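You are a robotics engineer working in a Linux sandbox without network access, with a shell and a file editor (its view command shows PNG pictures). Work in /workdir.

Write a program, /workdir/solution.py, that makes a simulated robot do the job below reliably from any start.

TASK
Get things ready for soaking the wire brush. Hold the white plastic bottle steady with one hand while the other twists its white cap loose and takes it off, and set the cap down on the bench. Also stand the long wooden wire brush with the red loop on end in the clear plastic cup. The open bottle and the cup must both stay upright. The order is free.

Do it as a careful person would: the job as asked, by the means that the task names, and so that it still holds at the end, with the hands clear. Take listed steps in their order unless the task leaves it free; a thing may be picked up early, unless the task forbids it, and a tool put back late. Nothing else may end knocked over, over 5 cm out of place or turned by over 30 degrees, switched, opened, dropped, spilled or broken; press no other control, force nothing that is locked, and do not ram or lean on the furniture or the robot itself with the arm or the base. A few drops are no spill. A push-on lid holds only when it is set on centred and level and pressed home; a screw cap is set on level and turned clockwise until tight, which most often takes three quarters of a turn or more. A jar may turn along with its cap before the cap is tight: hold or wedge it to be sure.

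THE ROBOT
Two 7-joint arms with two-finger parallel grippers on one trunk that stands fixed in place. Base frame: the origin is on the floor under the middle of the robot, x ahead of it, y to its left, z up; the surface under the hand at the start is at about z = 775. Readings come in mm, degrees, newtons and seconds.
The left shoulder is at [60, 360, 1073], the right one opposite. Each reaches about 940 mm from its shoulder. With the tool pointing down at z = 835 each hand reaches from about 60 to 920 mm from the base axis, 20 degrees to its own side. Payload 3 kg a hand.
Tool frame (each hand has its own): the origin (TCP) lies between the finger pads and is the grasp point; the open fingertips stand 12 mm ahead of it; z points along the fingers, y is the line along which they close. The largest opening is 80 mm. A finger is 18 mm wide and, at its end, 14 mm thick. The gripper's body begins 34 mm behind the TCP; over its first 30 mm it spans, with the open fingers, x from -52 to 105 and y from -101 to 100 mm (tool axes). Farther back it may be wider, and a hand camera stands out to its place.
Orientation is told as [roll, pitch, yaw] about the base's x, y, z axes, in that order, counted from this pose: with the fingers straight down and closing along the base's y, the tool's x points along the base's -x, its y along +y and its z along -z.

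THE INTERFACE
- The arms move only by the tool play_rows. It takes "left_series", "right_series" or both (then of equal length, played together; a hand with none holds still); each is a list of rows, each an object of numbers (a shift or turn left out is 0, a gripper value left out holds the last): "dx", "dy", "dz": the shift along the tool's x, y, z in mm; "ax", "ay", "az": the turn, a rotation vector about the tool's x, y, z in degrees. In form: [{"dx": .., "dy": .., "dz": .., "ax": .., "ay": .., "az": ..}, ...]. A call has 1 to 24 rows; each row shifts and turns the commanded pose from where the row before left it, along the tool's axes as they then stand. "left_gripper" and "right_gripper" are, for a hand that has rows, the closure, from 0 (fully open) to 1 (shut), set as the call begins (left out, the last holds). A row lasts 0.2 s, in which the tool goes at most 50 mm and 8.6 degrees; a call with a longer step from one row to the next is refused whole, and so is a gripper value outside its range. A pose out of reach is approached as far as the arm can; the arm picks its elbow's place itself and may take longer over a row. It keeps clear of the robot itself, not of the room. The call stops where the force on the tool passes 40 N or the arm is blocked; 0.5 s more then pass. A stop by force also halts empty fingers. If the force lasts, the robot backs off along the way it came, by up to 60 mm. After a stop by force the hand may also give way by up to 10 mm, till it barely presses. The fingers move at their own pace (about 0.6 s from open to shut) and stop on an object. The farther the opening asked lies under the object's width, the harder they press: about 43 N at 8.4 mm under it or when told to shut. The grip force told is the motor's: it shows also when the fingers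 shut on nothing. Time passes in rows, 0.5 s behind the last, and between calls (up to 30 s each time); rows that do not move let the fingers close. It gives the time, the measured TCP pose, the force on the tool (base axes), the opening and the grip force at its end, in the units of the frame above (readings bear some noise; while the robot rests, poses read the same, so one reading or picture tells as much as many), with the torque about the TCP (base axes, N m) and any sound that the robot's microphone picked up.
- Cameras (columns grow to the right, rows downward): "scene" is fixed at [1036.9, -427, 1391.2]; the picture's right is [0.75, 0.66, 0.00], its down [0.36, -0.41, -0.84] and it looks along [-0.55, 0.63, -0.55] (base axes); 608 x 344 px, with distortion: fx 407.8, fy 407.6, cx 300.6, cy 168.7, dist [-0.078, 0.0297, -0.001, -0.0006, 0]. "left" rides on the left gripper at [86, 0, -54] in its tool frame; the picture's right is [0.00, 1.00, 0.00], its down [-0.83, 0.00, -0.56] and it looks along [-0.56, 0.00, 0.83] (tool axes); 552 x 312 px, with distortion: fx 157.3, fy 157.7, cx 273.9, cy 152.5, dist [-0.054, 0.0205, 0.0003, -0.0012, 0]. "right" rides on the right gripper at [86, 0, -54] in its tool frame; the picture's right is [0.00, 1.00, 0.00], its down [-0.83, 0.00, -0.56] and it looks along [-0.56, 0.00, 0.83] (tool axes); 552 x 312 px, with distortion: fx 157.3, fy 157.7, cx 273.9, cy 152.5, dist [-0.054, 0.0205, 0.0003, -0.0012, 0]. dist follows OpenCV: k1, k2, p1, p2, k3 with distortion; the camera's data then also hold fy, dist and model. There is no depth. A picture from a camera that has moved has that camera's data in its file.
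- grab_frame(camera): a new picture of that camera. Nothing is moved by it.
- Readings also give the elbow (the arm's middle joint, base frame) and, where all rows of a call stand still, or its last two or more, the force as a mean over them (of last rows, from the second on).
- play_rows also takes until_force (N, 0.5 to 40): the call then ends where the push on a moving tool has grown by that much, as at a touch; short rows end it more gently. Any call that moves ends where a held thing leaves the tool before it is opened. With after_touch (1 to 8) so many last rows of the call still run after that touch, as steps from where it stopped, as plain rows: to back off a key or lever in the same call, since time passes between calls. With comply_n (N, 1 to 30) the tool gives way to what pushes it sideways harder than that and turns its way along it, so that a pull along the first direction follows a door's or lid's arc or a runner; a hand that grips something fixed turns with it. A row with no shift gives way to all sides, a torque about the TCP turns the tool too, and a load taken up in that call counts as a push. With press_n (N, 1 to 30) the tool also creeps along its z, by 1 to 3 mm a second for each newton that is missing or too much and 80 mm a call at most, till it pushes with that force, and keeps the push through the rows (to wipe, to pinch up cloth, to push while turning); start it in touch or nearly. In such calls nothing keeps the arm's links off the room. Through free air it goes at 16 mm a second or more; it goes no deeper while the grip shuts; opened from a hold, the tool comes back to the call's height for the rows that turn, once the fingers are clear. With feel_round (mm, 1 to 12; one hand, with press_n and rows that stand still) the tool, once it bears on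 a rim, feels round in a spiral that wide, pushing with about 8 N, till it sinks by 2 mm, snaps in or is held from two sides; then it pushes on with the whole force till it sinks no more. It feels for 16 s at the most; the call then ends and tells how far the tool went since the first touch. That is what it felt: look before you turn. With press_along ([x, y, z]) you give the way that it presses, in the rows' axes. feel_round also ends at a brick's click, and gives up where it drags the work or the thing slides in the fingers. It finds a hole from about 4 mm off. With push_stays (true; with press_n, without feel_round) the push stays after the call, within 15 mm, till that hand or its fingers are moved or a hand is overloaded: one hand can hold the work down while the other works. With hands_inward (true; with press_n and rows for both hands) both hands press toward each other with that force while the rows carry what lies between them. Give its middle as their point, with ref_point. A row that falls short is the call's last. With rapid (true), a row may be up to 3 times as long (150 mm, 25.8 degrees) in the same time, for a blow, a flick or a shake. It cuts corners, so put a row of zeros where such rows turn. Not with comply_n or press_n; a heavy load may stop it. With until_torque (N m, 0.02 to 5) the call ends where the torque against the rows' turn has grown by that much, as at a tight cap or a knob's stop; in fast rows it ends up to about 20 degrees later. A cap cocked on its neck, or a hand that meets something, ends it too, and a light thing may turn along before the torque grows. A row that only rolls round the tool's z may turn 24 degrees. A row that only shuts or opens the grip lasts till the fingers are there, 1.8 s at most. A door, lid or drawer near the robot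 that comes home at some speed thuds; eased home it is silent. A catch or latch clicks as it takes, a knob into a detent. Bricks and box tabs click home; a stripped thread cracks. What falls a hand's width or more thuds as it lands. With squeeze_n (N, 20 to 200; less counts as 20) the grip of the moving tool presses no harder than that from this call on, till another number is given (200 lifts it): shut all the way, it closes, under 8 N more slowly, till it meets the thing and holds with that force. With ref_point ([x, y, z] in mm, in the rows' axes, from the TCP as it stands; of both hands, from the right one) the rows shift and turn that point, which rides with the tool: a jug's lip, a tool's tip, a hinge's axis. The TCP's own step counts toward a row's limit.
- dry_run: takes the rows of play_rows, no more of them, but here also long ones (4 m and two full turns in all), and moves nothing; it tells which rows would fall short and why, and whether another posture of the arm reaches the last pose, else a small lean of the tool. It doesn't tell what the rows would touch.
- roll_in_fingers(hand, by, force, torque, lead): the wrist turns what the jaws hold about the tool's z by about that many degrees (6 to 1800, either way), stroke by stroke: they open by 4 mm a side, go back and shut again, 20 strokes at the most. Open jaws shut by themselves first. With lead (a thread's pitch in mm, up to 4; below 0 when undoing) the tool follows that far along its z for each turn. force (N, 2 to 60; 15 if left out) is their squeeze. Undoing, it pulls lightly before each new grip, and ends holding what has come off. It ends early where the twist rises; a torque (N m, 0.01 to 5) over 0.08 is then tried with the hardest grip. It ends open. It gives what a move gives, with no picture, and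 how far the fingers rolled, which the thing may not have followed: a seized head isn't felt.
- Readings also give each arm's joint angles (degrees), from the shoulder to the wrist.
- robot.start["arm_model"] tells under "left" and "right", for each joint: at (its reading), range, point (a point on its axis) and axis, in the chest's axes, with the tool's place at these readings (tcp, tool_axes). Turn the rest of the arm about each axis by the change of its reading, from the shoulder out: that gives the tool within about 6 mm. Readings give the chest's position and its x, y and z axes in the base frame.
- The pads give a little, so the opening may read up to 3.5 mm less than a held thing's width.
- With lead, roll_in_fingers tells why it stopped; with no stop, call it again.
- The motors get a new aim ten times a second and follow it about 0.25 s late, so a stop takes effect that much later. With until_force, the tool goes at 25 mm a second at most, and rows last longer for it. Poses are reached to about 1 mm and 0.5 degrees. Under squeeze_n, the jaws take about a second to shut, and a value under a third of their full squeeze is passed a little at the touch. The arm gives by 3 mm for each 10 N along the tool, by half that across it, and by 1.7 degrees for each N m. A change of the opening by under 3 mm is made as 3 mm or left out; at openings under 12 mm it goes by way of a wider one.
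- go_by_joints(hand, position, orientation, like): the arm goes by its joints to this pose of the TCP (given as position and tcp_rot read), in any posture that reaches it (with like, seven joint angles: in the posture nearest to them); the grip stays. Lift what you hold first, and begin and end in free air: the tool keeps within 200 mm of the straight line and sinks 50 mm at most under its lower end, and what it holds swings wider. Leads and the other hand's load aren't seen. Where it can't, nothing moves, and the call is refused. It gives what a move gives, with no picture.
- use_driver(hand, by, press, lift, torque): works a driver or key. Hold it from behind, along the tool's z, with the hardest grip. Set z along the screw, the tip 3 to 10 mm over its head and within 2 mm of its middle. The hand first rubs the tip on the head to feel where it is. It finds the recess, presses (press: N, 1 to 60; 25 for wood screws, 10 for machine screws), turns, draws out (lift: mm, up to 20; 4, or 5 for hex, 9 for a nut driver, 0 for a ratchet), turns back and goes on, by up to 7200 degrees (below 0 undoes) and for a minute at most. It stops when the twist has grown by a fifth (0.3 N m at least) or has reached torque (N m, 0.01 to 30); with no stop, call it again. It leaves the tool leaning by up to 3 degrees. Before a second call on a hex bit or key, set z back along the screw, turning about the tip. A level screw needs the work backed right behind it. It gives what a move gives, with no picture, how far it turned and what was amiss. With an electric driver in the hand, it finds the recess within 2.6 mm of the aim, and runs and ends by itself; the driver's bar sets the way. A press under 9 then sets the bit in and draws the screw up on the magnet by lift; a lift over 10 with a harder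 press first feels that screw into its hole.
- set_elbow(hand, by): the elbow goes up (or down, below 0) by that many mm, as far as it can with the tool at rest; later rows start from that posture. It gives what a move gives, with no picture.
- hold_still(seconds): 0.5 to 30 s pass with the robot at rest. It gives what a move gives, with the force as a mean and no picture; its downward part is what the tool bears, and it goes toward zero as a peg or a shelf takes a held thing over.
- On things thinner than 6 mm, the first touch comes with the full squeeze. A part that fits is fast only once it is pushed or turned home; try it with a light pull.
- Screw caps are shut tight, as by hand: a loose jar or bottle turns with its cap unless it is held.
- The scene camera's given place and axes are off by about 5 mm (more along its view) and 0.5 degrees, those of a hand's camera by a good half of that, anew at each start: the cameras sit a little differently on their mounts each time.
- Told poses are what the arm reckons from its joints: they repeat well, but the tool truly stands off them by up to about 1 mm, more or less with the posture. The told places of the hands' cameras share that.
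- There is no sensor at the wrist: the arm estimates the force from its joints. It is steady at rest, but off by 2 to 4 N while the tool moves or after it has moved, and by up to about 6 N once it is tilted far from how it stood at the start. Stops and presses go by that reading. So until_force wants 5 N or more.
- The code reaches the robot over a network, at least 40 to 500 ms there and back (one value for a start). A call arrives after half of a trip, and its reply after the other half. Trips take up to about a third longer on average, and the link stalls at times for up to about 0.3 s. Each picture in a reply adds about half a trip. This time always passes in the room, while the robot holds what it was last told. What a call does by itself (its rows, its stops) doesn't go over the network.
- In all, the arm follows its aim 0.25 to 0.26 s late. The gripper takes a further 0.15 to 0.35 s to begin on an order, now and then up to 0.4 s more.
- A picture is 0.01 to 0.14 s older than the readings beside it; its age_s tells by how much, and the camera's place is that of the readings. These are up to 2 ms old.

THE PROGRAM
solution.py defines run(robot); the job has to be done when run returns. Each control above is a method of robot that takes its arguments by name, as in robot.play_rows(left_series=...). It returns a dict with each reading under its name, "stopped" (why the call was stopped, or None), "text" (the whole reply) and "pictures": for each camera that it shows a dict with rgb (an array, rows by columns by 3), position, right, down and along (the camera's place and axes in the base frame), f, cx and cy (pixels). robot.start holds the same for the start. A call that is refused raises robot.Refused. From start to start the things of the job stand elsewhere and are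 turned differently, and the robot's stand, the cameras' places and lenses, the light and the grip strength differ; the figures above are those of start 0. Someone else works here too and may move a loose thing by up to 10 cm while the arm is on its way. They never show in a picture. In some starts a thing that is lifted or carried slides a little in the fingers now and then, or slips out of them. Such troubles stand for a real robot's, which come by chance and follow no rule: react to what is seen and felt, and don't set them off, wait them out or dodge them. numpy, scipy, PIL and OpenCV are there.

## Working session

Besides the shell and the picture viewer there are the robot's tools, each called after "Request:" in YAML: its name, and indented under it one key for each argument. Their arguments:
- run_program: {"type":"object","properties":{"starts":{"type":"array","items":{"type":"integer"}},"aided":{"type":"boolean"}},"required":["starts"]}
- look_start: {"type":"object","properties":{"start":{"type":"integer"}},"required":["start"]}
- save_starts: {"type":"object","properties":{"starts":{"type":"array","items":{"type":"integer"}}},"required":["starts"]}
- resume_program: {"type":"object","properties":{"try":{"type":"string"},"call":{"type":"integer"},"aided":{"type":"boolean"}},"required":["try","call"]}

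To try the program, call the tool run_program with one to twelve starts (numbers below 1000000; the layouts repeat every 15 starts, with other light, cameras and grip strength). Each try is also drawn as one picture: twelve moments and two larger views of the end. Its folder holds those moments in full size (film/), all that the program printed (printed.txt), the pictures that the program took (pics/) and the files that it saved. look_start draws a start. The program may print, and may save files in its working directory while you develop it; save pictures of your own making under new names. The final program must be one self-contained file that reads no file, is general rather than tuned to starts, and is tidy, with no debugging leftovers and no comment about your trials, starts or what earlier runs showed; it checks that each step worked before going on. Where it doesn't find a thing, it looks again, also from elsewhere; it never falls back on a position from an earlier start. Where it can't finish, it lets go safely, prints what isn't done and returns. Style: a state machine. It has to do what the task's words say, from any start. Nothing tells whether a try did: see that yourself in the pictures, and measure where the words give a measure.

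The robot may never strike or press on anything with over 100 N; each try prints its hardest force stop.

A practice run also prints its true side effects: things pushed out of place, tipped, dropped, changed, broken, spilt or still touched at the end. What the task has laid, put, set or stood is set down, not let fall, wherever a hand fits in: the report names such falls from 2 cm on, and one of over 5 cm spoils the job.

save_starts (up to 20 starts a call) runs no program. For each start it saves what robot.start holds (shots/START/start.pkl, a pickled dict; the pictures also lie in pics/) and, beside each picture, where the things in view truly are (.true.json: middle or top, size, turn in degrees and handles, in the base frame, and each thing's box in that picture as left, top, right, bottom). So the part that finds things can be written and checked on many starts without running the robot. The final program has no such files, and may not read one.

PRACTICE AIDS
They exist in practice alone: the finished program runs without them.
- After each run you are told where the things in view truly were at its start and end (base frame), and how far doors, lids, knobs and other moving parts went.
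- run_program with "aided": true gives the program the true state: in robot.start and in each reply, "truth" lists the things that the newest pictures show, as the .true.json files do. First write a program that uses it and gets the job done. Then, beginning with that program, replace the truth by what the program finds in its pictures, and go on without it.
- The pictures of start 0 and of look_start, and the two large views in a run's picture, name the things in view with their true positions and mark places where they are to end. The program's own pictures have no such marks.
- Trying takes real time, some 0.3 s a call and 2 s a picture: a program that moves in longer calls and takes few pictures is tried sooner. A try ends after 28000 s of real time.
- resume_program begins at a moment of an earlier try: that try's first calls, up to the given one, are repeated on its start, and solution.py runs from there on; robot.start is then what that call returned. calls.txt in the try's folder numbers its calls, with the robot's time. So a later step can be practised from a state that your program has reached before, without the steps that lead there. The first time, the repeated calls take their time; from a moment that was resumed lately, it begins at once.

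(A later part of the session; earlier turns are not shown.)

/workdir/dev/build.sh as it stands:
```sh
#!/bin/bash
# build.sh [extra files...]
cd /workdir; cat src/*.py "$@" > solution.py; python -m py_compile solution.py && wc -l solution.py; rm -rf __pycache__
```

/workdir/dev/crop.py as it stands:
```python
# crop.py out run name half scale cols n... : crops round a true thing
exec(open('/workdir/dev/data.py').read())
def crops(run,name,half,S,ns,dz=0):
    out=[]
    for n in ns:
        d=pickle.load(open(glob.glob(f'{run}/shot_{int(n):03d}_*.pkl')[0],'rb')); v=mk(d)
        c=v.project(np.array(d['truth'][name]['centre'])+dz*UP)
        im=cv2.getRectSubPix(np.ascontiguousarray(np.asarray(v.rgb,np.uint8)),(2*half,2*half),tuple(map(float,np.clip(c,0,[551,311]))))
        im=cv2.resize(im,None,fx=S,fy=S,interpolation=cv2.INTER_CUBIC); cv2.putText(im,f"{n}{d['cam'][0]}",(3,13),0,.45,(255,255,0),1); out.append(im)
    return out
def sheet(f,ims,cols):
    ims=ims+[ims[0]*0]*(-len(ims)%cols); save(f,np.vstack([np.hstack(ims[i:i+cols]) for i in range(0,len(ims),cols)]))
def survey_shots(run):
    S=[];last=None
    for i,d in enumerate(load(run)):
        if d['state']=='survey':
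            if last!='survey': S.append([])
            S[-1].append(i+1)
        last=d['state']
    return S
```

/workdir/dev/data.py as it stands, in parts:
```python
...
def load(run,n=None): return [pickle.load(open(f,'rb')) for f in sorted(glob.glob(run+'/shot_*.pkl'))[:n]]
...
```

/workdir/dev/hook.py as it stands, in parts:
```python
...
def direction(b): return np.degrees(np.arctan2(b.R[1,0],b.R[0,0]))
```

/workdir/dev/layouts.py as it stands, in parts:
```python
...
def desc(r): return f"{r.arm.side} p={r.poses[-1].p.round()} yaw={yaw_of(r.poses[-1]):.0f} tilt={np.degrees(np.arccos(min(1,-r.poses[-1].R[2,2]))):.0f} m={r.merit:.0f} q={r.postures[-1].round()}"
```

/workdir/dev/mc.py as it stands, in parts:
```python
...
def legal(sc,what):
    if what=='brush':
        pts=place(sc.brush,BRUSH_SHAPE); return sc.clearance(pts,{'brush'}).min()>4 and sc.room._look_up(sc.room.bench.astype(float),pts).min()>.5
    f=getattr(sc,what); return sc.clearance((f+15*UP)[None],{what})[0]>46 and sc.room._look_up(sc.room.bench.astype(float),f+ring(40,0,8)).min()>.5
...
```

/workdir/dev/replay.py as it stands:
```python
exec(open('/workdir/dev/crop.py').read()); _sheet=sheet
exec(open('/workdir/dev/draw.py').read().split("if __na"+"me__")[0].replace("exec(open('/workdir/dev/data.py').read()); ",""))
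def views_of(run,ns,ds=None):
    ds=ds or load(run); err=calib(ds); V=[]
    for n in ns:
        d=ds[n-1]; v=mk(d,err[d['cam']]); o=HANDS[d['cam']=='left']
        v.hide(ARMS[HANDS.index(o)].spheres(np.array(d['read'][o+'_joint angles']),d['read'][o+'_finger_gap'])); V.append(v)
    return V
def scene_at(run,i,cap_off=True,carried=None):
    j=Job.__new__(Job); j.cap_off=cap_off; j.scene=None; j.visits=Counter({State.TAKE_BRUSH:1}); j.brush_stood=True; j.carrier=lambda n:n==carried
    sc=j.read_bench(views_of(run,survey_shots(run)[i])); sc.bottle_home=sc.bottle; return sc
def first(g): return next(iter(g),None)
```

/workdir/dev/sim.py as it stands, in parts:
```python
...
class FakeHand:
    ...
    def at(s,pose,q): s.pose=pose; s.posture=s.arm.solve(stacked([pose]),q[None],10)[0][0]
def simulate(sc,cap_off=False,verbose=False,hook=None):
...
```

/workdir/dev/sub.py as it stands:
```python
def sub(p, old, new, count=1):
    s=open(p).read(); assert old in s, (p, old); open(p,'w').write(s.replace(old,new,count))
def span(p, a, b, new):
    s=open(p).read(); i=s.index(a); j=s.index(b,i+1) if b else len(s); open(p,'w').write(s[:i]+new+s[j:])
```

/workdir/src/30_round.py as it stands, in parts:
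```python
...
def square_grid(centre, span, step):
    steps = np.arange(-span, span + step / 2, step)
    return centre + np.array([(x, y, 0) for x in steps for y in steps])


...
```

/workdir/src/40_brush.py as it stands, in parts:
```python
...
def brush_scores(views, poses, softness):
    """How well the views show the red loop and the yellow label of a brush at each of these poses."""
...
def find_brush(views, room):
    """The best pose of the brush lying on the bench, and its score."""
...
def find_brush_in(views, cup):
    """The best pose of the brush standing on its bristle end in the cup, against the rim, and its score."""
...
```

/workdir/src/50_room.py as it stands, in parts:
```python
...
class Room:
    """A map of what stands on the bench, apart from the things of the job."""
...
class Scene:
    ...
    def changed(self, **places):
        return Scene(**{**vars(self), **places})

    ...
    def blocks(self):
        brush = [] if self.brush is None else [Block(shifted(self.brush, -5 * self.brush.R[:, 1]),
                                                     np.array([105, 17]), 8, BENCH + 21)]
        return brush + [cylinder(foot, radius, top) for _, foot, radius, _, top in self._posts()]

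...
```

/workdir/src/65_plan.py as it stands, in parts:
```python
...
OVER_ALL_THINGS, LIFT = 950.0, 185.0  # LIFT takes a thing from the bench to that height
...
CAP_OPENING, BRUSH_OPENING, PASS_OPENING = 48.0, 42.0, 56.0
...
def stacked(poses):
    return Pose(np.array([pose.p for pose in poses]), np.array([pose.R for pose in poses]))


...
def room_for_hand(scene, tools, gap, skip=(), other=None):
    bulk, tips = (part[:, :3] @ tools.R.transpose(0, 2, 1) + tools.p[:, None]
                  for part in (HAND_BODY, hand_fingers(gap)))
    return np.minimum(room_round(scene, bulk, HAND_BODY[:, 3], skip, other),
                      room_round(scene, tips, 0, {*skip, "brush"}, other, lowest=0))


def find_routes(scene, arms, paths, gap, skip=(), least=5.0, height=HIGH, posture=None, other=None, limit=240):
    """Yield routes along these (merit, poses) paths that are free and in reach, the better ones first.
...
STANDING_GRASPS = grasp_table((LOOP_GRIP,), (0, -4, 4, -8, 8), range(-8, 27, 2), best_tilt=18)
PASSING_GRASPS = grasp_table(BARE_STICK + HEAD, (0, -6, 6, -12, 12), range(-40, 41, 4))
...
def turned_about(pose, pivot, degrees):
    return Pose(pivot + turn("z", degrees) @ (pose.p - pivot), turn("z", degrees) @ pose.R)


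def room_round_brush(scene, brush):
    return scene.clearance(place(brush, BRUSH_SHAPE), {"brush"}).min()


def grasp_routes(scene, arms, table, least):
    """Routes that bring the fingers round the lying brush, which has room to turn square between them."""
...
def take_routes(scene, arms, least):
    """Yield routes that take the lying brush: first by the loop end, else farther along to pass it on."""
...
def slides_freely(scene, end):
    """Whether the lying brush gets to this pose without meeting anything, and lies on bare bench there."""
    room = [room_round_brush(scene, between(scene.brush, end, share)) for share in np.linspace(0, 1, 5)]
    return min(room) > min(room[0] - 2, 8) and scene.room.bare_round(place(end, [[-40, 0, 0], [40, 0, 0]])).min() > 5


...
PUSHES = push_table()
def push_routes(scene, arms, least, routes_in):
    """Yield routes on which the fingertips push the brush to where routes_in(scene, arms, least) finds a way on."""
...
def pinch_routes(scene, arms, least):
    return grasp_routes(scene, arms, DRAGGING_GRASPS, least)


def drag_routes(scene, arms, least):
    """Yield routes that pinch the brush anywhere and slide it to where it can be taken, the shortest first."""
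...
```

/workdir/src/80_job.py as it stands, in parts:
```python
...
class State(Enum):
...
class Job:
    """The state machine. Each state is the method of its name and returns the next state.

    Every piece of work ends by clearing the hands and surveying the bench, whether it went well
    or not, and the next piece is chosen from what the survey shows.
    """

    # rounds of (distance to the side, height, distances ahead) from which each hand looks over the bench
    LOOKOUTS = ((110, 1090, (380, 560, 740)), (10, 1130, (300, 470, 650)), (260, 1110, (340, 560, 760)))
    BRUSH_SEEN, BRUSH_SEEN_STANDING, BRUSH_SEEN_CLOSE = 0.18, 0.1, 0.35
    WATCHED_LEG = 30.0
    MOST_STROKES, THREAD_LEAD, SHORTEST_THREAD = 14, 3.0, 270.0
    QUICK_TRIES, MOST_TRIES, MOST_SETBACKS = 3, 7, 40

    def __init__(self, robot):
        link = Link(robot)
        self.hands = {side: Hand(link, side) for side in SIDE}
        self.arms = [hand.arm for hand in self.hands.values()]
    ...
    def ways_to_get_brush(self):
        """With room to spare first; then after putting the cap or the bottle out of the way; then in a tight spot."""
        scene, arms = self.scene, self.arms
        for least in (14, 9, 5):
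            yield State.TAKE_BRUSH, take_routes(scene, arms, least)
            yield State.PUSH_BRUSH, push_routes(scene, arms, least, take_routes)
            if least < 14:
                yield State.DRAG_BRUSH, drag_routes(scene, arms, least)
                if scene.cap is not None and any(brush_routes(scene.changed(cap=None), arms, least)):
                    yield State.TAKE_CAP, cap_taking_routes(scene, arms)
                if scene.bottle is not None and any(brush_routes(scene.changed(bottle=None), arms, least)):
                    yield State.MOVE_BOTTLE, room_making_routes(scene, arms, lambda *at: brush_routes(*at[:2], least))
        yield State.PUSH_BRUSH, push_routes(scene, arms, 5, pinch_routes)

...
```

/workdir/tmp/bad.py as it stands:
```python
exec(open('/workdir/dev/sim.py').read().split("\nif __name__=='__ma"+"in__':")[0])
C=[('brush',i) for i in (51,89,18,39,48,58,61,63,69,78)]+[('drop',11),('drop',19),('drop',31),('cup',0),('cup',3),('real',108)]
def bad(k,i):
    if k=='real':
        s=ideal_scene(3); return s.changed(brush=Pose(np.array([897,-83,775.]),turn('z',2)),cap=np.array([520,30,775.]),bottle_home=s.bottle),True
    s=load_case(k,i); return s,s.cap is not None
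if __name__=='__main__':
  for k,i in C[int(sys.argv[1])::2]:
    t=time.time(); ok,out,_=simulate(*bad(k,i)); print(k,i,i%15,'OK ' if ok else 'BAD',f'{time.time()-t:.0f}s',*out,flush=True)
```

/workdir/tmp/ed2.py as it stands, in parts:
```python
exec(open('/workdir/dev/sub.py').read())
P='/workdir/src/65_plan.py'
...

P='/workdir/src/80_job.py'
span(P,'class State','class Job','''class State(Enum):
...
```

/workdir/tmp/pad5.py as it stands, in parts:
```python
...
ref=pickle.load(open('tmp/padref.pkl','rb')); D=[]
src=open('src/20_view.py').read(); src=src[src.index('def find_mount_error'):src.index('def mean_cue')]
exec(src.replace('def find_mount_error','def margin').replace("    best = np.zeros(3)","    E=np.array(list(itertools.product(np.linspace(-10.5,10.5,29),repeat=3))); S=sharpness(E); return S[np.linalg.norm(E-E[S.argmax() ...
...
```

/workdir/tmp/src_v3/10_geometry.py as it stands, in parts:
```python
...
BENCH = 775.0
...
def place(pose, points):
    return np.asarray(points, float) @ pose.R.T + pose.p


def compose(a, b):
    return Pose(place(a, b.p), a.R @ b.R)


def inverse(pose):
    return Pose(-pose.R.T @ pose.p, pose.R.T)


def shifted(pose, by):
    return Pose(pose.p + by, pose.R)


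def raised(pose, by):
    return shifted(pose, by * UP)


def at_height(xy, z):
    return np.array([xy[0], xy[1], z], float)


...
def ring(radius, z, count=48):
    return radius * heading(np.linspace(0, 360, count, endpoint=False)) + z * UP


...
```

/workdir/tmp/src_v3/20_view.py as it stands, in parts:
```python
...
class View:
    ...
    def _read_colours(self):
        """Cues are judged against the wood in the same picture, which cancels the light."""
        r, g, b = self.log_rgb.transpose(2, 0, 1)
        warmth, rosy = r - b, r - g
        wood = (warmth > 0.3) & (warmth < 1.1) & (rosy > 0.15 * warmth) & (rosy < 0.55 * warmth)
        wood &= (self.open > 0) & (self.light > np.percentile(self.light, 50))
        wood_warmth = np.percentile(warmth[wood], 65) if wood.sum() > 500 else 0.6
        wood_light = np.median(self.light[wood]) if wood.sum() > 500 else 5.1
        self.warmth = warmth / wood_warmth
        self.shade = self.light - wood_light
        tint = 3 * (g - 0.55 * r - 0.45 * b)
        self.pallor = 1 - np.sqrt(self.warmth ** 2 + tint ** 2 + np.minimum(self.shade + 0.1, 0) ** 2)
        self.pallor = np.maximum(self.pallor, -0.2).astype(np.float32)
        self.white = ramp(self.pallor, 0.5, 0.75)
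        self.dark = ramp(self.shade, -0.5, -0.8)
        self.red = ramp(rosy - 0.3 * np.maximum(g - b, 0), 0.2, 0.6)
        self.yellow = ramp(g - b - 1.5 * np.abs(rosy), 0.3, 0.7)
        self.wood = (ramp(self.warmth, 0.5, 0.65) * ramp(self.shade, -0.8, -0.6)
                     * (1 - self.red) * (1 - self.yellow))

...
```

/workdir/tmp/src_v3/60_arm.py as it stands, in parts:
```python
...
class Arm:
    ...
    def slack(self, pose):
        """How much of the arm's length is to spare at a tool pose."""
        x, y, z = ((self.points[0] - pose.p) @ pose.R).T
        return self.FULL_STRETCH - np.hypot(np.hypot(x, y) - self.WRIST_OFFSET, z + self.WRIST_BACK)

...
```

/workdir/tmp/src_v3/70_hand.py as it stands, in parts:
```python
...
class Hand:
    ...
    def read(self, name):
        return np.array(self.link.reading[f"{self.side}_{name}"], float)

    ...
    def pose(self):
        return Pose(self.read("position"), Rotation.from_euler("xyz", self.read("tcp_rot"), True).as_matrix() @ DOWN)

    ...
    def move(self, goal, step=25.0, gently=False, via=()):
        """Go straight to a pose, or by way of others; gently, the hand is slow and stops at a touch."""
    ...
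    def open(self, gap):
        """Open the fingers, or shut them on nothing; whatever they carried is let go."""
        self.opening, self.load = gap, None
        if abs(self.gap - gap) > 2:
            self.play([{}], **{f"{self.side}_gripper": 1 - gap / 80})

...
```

```bash
cd /workdir; cat > tmp/t.py <<'E'
exec(open('/workdir/tmp/bad.py').read().split("\nif __name__=='__ma"+"in__':")[0])
for k,i in eval(sys.argv[1]):
    sc,_=bad(k,i); brush=sc.brush; print('==',k,i,brush.p,direction(brush),'room',room_round_brush(sc,brush), 'pinch',[(desc(r)[:50],place(inverse(brush),r.poses[-1].p)[0].round()) for r in itertools.islice(pinch_routes(sc,ARMS,5),2)])
    for merit, opening, outcome, touches in PUSHES:
        pushed = compose(brush, outcome); at=touches[len(touches)//2][2].p; way=np.linalg.norm(place(outcome,at)-at)
        if opening and merit<-7.1: continue
        if not slides_freely(sc, pushed): continue
        paths = [(worth, [compose(brush, raised(begin, LIFT)), compose(brush, begin), compose(pushed, touch)]) for worth, begin, touch in touches]
        r=first(find_routes(sc, ARMS, paths, opening, (), 3.5))
        b=stacked([p[1][1] for p in paths]); room=room_for_hand(sc,b,opening); sl=np.array([max(a.slack(p[1][1]) for a in ARMS) for p in paths])
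        if r or 45<way<58: print(f'  at {at[:2]} op {opening} way {way:.0f} room {room.max():.0f} reach-room {room[sl>8].max() if (sl>8).any() else -99:.0f}', r and desc(r)[:60], r and (bool(first(take_routes(sc.changed(brush=pushed),ARMS,8))),bool(first(pinch_routes(sc.changed(brush=pushed),ARMS,8)))),flush=True)
E
export OMP_NUM_THREADS=1; timeout 570 python tmp/t.py "[('brush',61),('real',108),('brush',58)]" > tmp/a.txt & timeout 570 python tmp/t.py "[('brush',39),('brush',89),('brush',51)]" > tmp/b.txt; wait; cat tmp/a.txt tmp/b.txt
```

```text
== brush 61 [779. -44. 775.] 10.999999999999998 room 12.603413581848145 pinch [('right p=[863. -35. 791.] yaw=-169 tilt=30 m=-4 q=[', np.float64(84.0)), ('right p=[851. -37. 795.] yaw=-169 tilt=31 m=-6 q=[', np.float64(72.0))]
  at [  2.  -17.8] op 48 way 50 room 0 reach-room 0 None None
  at [-84. -33.] op 0 way 51 room 0 reach-room 0 None None
  at [-60. -32.] op 0 way 51 room 0 reach-room 0 None None
  at [-38. -19.] op 0 way 52 room 0 reach-room 0 None None
  at [78. 18.] op 0 way 30 room 39 reach-room 18 right p=[861. -38. 793.] yaw=-166 tilt=30 m=2 q=[  22.   72. (False, False)
  at [ 78. -36.] op 0 way 51 room 37 reach-room 1 None None
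== real 108 [897. -83. 775.] 2.0 room 24.725412368774414 pinch []
  at [  2.  -17.8] op 48 way 50 room 11 reach-room -99 None None
  at [-84.  21.] op 0 way 51 room 27 reach-room 5 None None
  at [-84. -33.] op 0 way 51 room 6 reach-room -1 None None
  at [-60. -32.] op 0 way 51 room 7 reach-room 2 None None
  at [-38. -19.] op 0 way 52 room 11 reach-room 4 None None
  at [ 78. -36.] op 0 way 51 room 9 reach-room -99 None None
== brush 58 [835.  -12.3 775. ] 89.99999999999999 room 4.044455051422119 pinch []
  at [  2.  -17.8] op 48 way 50 room 21 reach-room -99 None None
  at [-84.  21.] op 0 way 51 room 14 reach-room 8 None None
  at [-60.  21.] op 0 way 51 room 16 reach-room 6 None None
  at [ 78. -36.] op 0 way 51 room 0 reach-room 0 None None
== brush 39 [ 746.2 -100.4  775. ] 3.0000000000000004 room 8.19426155090332 pinch []
  at [  2.  -17.8] op 48 way 50 room 0 reach-room 0 None None
  at [ 78. -36.] op 0 way 51 room 0 reach-room 0 None None
== brush 89 [854.8 -79.2 775. ] 19.0 room 6.614226341247559 pinch []
  at [  2.  -17.8] op 48 way 50 room 4 reach-room -99 None None
  at [-84. -33.] op 0 way 51 room 0 reach-room 0 None None
  at [-60. -32.] op 0 way 51 room 0 reach-room 0 None None
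  at [-38. -19.] op 0 way 52 room 4 reach-room 2 None None
  at [38. 23.] op 0 way 52 room 37 reach-room -99 None None
  at [78. 18.] op 0 way 51 room 37 reach-room -99 None None
== brush 51 [557.3 138.8 775. ] 169.0 room 9.553290367126465 pinch []
  at [  2.  -17.8] op 48 way 50 room 0 reach-room 0 None None
  at [-84. -33.] op 0 way 51 room 7 reach-room 7 None None
  at [-60. -32.] op 0 way 51 room 0 reach-room 0 None None
  at [-38. -19.] op 0 way 52 room 0 reach-room 0 None None
  at [ 78. -36.] op 0 way 51 room 0 reach-room 0 None None
```

```bash
cd /workdir; cat > tmp/t.py <<'E'
exec(open('/workdir/tmp/bad.py').read().split("\nif __name__=='__ma"+"in__':")[0])
for k,i in eval(sys.argv[1]):
    sc,_=bad(k,i); t=time.time()
    f=lambda s,l:'T' if any(take_routes(s,ARMS,l)) else 'D' if any(pinch_routes(s,ARMS,l)) else '-'
    print('==',k,i,'nocup',[f(sc.changed(cup=np.array([480,0,775.])),l) for l in (9,5)],'neither',f(sc.changed(cup=np.array([480,0,775.]),bottle=None),9),end=' ')
    for R in (38,80):
      o=''
      for d in ring(R,0,8):
        s=sc.changed(cup=sc.cup+d); o+=f(s,7) if legal(s,'cup') else 'x'
      print(R,o,end=' ')
    print(f'{time.time()-t:.0f}',flush=True)
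E
export OMP_NUM_THREADS=1; timeout 570 python tmp/t.py "[('real',108),('brush',58),('brush',18),('brush',48),('brush',51)]" > tmp/a.txt & timeout 570 python tmp/t.py "[('brush',63),('brush',78),('drop',11),('cup',3)]" > tmp/b.txt; wait; cat tmp/a.txt tmp/b.txt
```

```text
== real 108 nocup ['-', '-'] neither - 38 -------- 80 x----xxx 6
== brush 58 nocup ['D', 'D'] neither D 38 ----DDDD 80 x--xDDDD 5
== brush 18 nocup ['D', 'D'] neither D 38 -------- 80 -----xxx 9
== brush 48 nocup ['-', '-'] neither - 38 -------- 80 -----xxx 4
== brush 51 nocup ['-', '-'] neither - 38 ---xx--- 80 --xxx-xx 3
== brush 63 nocup ['D', 'D'] neither D 38 -------- 80 -----xxx 7
== brush 78 nocup ['D', 'D'] neither D 38 -----D-- 80 -----xxx 7
== drop 11 nocup ['-', '-'] neither - 38 -------- 80 -----xxx 5
== cup 3 nocup ['T', 'T'] neither T 38 x-TxTT-x 80 xxxxTTTx 5
```

```bash
cd /workdir; cat > tmp/t.py <<'E'
exec(open('/workdir/tmp/bad.py').read().split("\nif __name__=='__ma"+"in__':")[0])
for k,i in eval(sys.argv[1]):
    scene,_=bad(k,i); arms=ARMS; least=5
    brush, pinches = scene.brush, list(itertools.islice(pinch_routes(scene, arms, least), 12)); print(k,i,[desc(p) for p in pinches])
    moves = itertools.product(square_grid(0, 120, 30), range(-60, 61, 15)); c=Counter()
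    for shift, swing in sorted(moves, key=lambda move: np.hypot(np.linalg.norm(move[0]), 1.5 * move[1])):
        dragged = shifted(turned_about(brush, brush.p, swing), shift)
        if slides_freely(scene, dragged):
            c['free']+=1
            motion = compose(dragged, inverse(brush))
            paths = [(merit, [over, pinch, compose(motion, pinch), compose(motion, over)]) for _, _, (_, over, pinch), _, merit, _ in pinches]
            if first(find_routes(scene, arms, paths, BRUSH_OPENING, (), least)):
                c['route']+=1; s=scene.changed(brush=dragged)
                g=[first(grasp_routes(s,arms,t,10)) for t in (STANDING_GRASPS,PASSING_GRASPS)]
                if c['route']%6==0: print(shift,swing,[x and desc(x)[:50] for x in g],bool(first(take_routes(s,arms,10))),flush=True)
                if c['route']>50: break
    print(c)
E
export OMP_NUM_THREADS=1; timeout 570 python tmp/t.py "[('brush',61)]" > tmp/a.txt & timeout 570 python tmp/t.py "[('drop',31)]" > tmp/b.txt; wait; cat tmp/a.txt tmp/b.txt
```

```text
brush 61 ['right p=[863. -35. 791.] yaw=-169 tilt=30 m=-4 q=[  23.   74.   -1.   51.  -11.   26. -159.]', 'right p=[851. -37. 795.] yaw=-169 tilt=31 m=-6 q=[  25.   70.   -4.   57.  -21.   27. -152.]', 'right p=[863. -35. 795.] yaw=-169 tilt=31 m=-8 q=[  20.   73.    3.   54.   -3.   23. -166.]']
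Counter({'free': 212, 'route': 1})
drop 31 []
Counter({'free': 212})
```

```bash
cd /workdir; cat > tmp/t.py <<'E'
exec(open('/workdir/tmp/bad.py').read().split("\nif __name__=='__ma"+"in__':")[0])
def ways(self):
    scene,arms=self.scene,self.arms
    for least in (9,1):
        yield State.TAKE_BRUSH, take_routes(scene, arms, least)
        yield State.PUSH_BRUSH, push_routes(scene, arms, least, take_routes)
        yield State.DRAG_BRUSH, drag_routes(scene, arms, least)
    yield State.PUSH_BRUSH, push_routes(scene, arms, 1, pinch_routes)
Job.ways_to_get_brush=ways
for k,i in [c for c in C if c not in(('cup',0),('drop',19),('brush',69))][int(sys.argv[1])::2]:
    t=time.time(); ok,out,_=simulate(*bad(k,i)); print(k,i,i%15,'OK ' if ok else 'BAD',f'{time.time()-t:.0f}s',*out,flush=True)
E
export OMP_NUM_THREADS=1; timeout 570 python tmp/t.py 0 > tmp/a.txt & timeout 570 python tmp/t.py 1 > tmp/b.txt; wait; cat tmp/a.txt tmp/b.txt
```

```text
brush 51 6 BAD 54s
brush 18 3 BAD 7s
brush 48 3 BAD 6s
brush 61 1 OK  27s take@60[26] pass stand
brush 78 3 BAD 13s
drop 31 1 BAD 85s
real 108 3 BAD 8s
brush 89 14 OK  46s drag[30] push[14] take@-68 stand
brush 39 9 BAD 9s
brush 58 13 OK  7s drag take@84 pass stand
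brush 63 3 BAD 7s
drop 11 11 BAD 7s
cup 3 3 BAD 9s
```

```bash
cd /workdir; cat > tmp/ed.py <<'E'
exec(open('dev/sub.py').read())
sub('src/80_job.py','for least in (14, 9, 5):','for least in (14, 9, 5, 2):')
E
python tmp/ed.py
cat > dev/evalb.py <<'E'
# evalb.py part glob... : brush scores in the first and last survey of each run
exec(open('/workdir/dev/replay.py').read())
runs=sorted(r for g in sys.argv[2:] for r in glob.glob(g))
for run in runs[int(sys.argv[1])::2]:
    ds=load(run); S=survey_shots(run)
    if not S or ds[0]['state']!='prepare': continue
    for ns in ([S[0],S[-1]] if len(S)>1 else S):
        V=views_of(run,ns[:6],ds); t=ds[ns[min(5,len(ns)-1)]-1]['truth']; b=np.array(t['brass brush']['centre']); cup=at_height(t['rinse cup']['centre'],BENCH)
        room=Room(V); L,ls=find_brush(V,room); St,ss=find_brush_in(V,cup); inn=b[2]>860
        print(run[5:],'IN ' if inn else 'out',f'lying {ls:.2f} standing {ss:.2f} err {np.linalg.norm(place(St if inn else L,[0,0,11])-b):.0f}',flush=True)
E
export OMP_NUM_THREADS=1; timeout 570 python dev/evalb.py 0 'runs/03[347]_*' 'runs/026*' > tmp/a.txt & timeout 570 python dev/evalb.py 1 'runs/03[347]_*' 'runs/026*' > tmp/b.txt; wait; cat tmp/a.txt tmp/b.txt | sort -k2,2 -k1,1
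```

```text
026_start10 IN  lying 0.12 standing 0.12 err 5
026_start11 IN  lying 0.12 standing 0.15 err 4
026_start14 IN  lying 0.16 standing 0.37 err 1
033_start12 IN  lying 0.15 standing 0.45 err 1
033_start7 IN  lying 0.14 standing 0.37 err 2
034_start106 IN  lying 0.14 standing 0.24 err 2
034_start107 IN  lying 0.11 standing 0.14 err 7
034_start109 IN  lying 0.16 standing 0.06 err 558
034_start13 IN  lying 0.15 standing 0.33 err 3
037_start105 IN  lying 0.11 standing 0.21 err 3
037_start109 IN  lying 0.14 standing 0.33 err 1
037_start110 IN  lying 0.11 standing 0.24 err 3
037_start111 IN  lying 0.10 standing 0.17 err 3
037_start113 IN  lying 0.13 standing 0.28 err 4
037_start114 IN  lying 0.13 standing 0.26 err 1
037_start115 IN  lying 0.11 standing 0.26 err 4
037_start116 IN  lying 0.13 standing 0.26 err 4
026_start10 out lying 0.40 standing 0.01 err 1
026_start11 out lying 0.47 standing 0.03 err 4
026_start12 out lying 0.31 standing 0.04 err 5
026_start12 out lying 0.39 standing 0.03 err 5
026_start13 out lying 0.15 standing 0.04 err 1743
026_start13 out lying 0.32 standing 0.07 err 3
026_start14 out lying 0.36 standing 0.00 err 1
033_start12 out lying 0.31 standing 0.03 err 4
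033_start13 out lying 0.32 standing 0.07 err 3
033_start13 out lying 0.36 standing 0.03 err 3
033_start7 out lying 0.41 standing 0.03 err 2
034_start105 out lying 0.18 standing 0.03 err 2
034_start105 out lying 0.32 standing 0.03 err 2
034_start106 out lying 0.40 standing 0.03 err 1
034_start107 out lying 0.29 standing 0.05 err 3
034_start108 out lying 0.25 standing 0.07 err 1
034_start108 out lying 0.30 standing 0.07 err 1
034_start109 out lying 0.30 standing 0.05 err 1
034_start13 out lying 0.32 standing 0.07 err 3
037_start105 out lying 0.32 standing 0.02 err 2
037_start109 out lying 0.30 standing 0.04 err 1
037_start110 out lying 0.32 standing 0.01 err 2
037_start111 out lying 0.46 standing 0.05 err 2
037_start113 out lying 0.31 standing 0.02 err 3
037_start114 out lying 0.35 standing 0.06 err 2
037_start115 out lying 0.33 standing 0.00 err 1
037_start116 out lying 0.56 standing 0.02 err 3
```

```bash
cd /workdir; cat > tmp/t.py <<'E'
exec(open('/workdir/dev/replay.py').read())
_f=fit_brush; F=[]
def fit_brush(*a):
    r=_f(*a); F.append(r); return r
M=dict(BRUSH_MARKS)
for run,i in [('runs/034_start105',-1),('runs/026_start14',-1),('runs/034_start109',-1),('runs/034_start108',-1),('runs/034_start13',-1),('runs/037_start109',-1)][int(sys.argv[1])::2]:
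    ds=load(run); ns=survey_shots(run)[i]; V=views_of(run,ns[:6],ds); F.clear(); room=Room(V); find_brush(V,room)
    print(run,ns[0],ds[ns[5]-1]['truth']['brass brush']['centre'],'dryer',room.blocks[0].pose.p)
    for f,s in F:
        o=[]
        for cue in M:
            BRUSH_MARKS={cue:M[cue]}; o.append(np.array([100*brush_scores([v],stacked([f]),0)[0] for v in V]).round())
        BRUSH_MARKS=M; print('  ',f.p[:2],round(direction(f)),f'{s:.2f}',*o)
E
export OMP_NUM_THREADS=1; python tmp/t.py 0 > tmp/a.txt & python tmp/t.py 1 > tmp/b.txt; wait; cat tmp/a.txt tmp/b.txt
```

```text
runs/034_start105 516 [743.0, 0.0, 786.0] dryer [ 662.5 -235.     0. ]
   [741.1  -1. ] 122 0.18 [ 0. 21. 55.  0.  0. 16.] [ 0. 10. 56.  0.  0.  0.]
   [ 912.5 -270.7] 102 0.10 [ 0. -0. 27.  0.  0. 31.] [0. 0. 0. 0. 0. 0.]
   [ 965.  -277.8] 68 0.09 [ 0.  6. 25.  0. -0. 22.] [0. 0. 0. 0. 0. 0.]
runs/034_start109 100 [330.0, 478.0, 1169.0] dryer [ 608.5 -240.     0. ]
   [ 915.9 -279. ] 64 0.16 [ 0. 22. 25.  0. 48. 33.] [0. 0. 0. 0. 0. 0.]
   [ 916.6 -290.9] 63 0.13 [ 0. 18. 22.  0. 38. 27.] [0. 0. 0. 0. 0. 0.]
   [ 909.7 -322. ] -36 0.11 [ 0. 16. 21.  0. 11. 22.] [0. 0. 0. 0. 0. 0.]
runs/034_start13 83 [712.0, -49.0, 880.0] dryer [ 657.5 -291.     0. ]
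   [ 913.5 -322.3] 98 0.14 [ 0. -0. 28.  0.  0. 33.] [0. 0. 0. 0. 0. 0.]
   [ 965.7 -332.8] 67 0.15 [ 0. 11. 32.  0.  0. 31.] [0. 0. 0. 0. 0. 0.]
   [ 934.3 -360.3] 91 0.10 [ 0. -0. 25.  0.  0. 22.] [0. 0. 0. 0. 0. 0.]
runs/026_start14 93 [450.0, -88.0, 877.0] dryer [ 561.5 -289.     0. ]
   [ 871.3 -333.5] 56 0.16 [ 0. 23. 14.  0. 25. 31.] [0. 0. 0. 0. 0. 0.]
   [ 795.3 -313.8] 124 0.13 [ 0. 28. 15.  0. 14. 29.] [0. 0. 0. 0. 0. 0.]
   [ 853.5 -408.5] -50 0.12 [ 0. 29. 11.  0. 15. 27.] [0. 0. 0. 0. 0. 0.]
runs/034_start108 109 [897.0, -83.0, 786.0] dryer [ 660.5 -291.     0. ]
   [896.9 -83.6] 2 0.25 [10. 22. 36.  0. 20. 50.] [ 0.  1. 32.  0. 12. 37.]
   [ 907.9 -317. ] 109 0.11 [ 0. -0. 29.  0.  0. 30.] [0. 0. 0. 0. 0. 0.]
   [ 952.6 -405.3] -50 0.10 [ 0. -0. 20.  0.  0. 25.] [0. 0. 0. 0. 0. 0.]
runs/037_start109 96 [622.0, 87.0, 877.0] dryer [ 609.5 -242.     0. ]
   [ 917.7 -281.2] 62 0.14 [ 0. 17. 19.  0. 48. 31.] [0. 0. 0. 0. 0. 0.]
   [ 859.  -268.2] 104 0.10 [ 0. -1. 26.  0. -0. 30.] [0. 0. 0. 0. 0. 0.]
   [615.8  81.3] 69 0.12 [ 0.  0. 47.  0.  0.  0.] [ 0.  0. 67.  0.  0.  0.]
```

```bash
cd /workdir; cat > tmp/ed.py <<'E'
exec(open('dev/sub.py').read())
sub('src/20_view.py','rosy - 0.3 * np.maximum(g - b, 0)','rosy - np.maximum(0.3 * (g - b), b - g)')
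sub('dev/evalb.py',"inn=b[2]>860","inn=b[2]>860; inn or 1")
sub('dev/evalb.py',"""err {np.linalg.norm(place(St if inn else L,[0,0,11])-b):.0f}'""","""err {np.linalg.norm(place(St if inn else L,[0,0,11])-b):.0f} {L.p[:2]}'""")
E
python tmp/ed.py
export OMP_NUM_THREADS=1; timeout 570 python dev/evalb.py 0 'runs/03[347]_*' 'runs/026*' > tmp/a.txt & timeout 570 python dev/evalb.py 1 'runs/03[347]_*' 'runs/026*' > tmp/b.txt; wait; cat tmp/a.txt tmp/b.txt | sort -k2,2 -k1,1 | awk '$2=="IN"||$4<0.3||$8>6'
```

```text
026_start10 IN  lying 0.07 standing 0.12 err 5 [1031.1  310.5]
026_start11 IN  lying 0.06 standing 0.15 err 4 [1101.3  188.4]
026_start14 IN  lying 0.13 standing 0.37 err 1 [447.1 -79.8]
033_start12 IN  lying 0.10 standing 0.45 err 1 [623.7 108.8]
033_start7 IN  lying 0.08 standing 0.37 err 2 [988.9 254. ]
034_start106 IN  lying 0.07 standing 0.24 err 2 [926.7 307.8]
034_start107 IN  lying 0.07 standing 0.14 err 7 [1033.9  337.3]
034_start109 IN  lying 0.11 standing 0.06 err 558 [1064.1  312.1]
034_start13 IN  lying 0.08 standing 0.33 err 3 [1082.6  390.7]
037_start105 IN  lying 0.10 standing 0.21 err 3 [1095.   306.9]
037_start109 IN  lying 0.12 standing 0.33 err 1 [615.8  81.3]
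037_start110 IN  lying 0.07 standing 0.24 err 4 [966.7 355.5]
037_start111 IN  lying 0.08 standing 0.17 err 3 [1084.5  403.1]
037_start113 IN  lying 0.07 standing 0.28 err 4 [1121.1  188.6]
037_start114 IN  lying 0.08 standing 0.26 err 1 [972.1 357. ]
037_start115 IN  lying 0.07 standing 0.26 err 4 [1034.3  347.3]
037_start116 IN  lying 0.07 standing 0.26 err 4 [1088.4  194.6]
026_start13 out lying 0.08 standing 0.04 err 1863 [1082.3  391.5]
034_start105 out lying 0.18 standing 0.03 err 2 [741.1  -1. ]
034_start107 out lying 0.29 standing 0.05 err 3 [ 849.3 -134.3]
034_start108 out lying 0.25 standing 0.07 err 1 [896.9 -83.6]
```

```bash
cd /workdir; sed -i 's/BRUSH_SEEN_CLOSE = 0.18, 0.1, 0.35/BRUSH_SEEN_CLOSE = 0.14, 0.09, 0.35/' src/80_job.py; dev/build.sh dev/hook.py; awk 'length>120' src/*.py; cat > dev/smoke.py <<'E'
# smoke.py run : replay a recorded try's pictures through solution.py with an ideal stand-in robot (no physics)
import sys,pickle,glob,os,numpy as np
run=os.path.abspath(sys.argv[1]); os.makedirs('/tmp/smoke',exist_ok=True); src=open('/workdir/solution.py').read(); os.chdir('/tmp/smoke')
g={}; exec(compile(src,'solution.py','exec'),g)
ds=[pickle.load(open(f,'rb')) for f in sorted(glob.glob(run+'/shot_*.pkl'))]
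class Robot:
    class Refused(Exception): pass
    start=pickle.load(open('/workdir/shots/0/start.pkl','rb')); n=0
    def grab_frame(s,camera):
        d=ds[s.n]; s.n+=1; return dict(d['read'],pictures={camera:d['pic']})
    def _next(s,**k): return dict(ds[min(s.n,len(ds)-1)]['read'],stopped=None,text='every row is in reach')
    play_rows=go_by_joints=dry_run=_next
g['Hand'].is_at=lambda *a,**k:True; g['Hand'].grips=lambda *a:True
job=g['Job'](Robot()); st=g['State'].PREPARE
for _ in range(4): print(st); st=getattr(job,st.name.lower())() if True else 0
print(st)
E
OMP_NUM_THREADS=1 python dev/smoke.py runs/037_start116 2>&1 | tail; tail -5 /tmp/smoke/log.txt
```

```text
1963 solution.py
State.PREPARE
State.SURVEY
State.CHOOSE
State.HOLD_BOTTLE
hold_bottle State.UNSCREW
    round cup [713.2 -57.2] 0.59 [0.03, 0.6]
   q [  27.6   36.6   11.7  108.3  130.9   38.  -157.5] bottle None
   88s play_rows left [ 578.3 -116.8  868.2] F=[0.8 0.  3. ] gap=75.0   
   88s play_rows left [ 578.3 -116.8  868.2] F=[0.8 0.  3. ] gap=75.0   
   cpu 1.7
```

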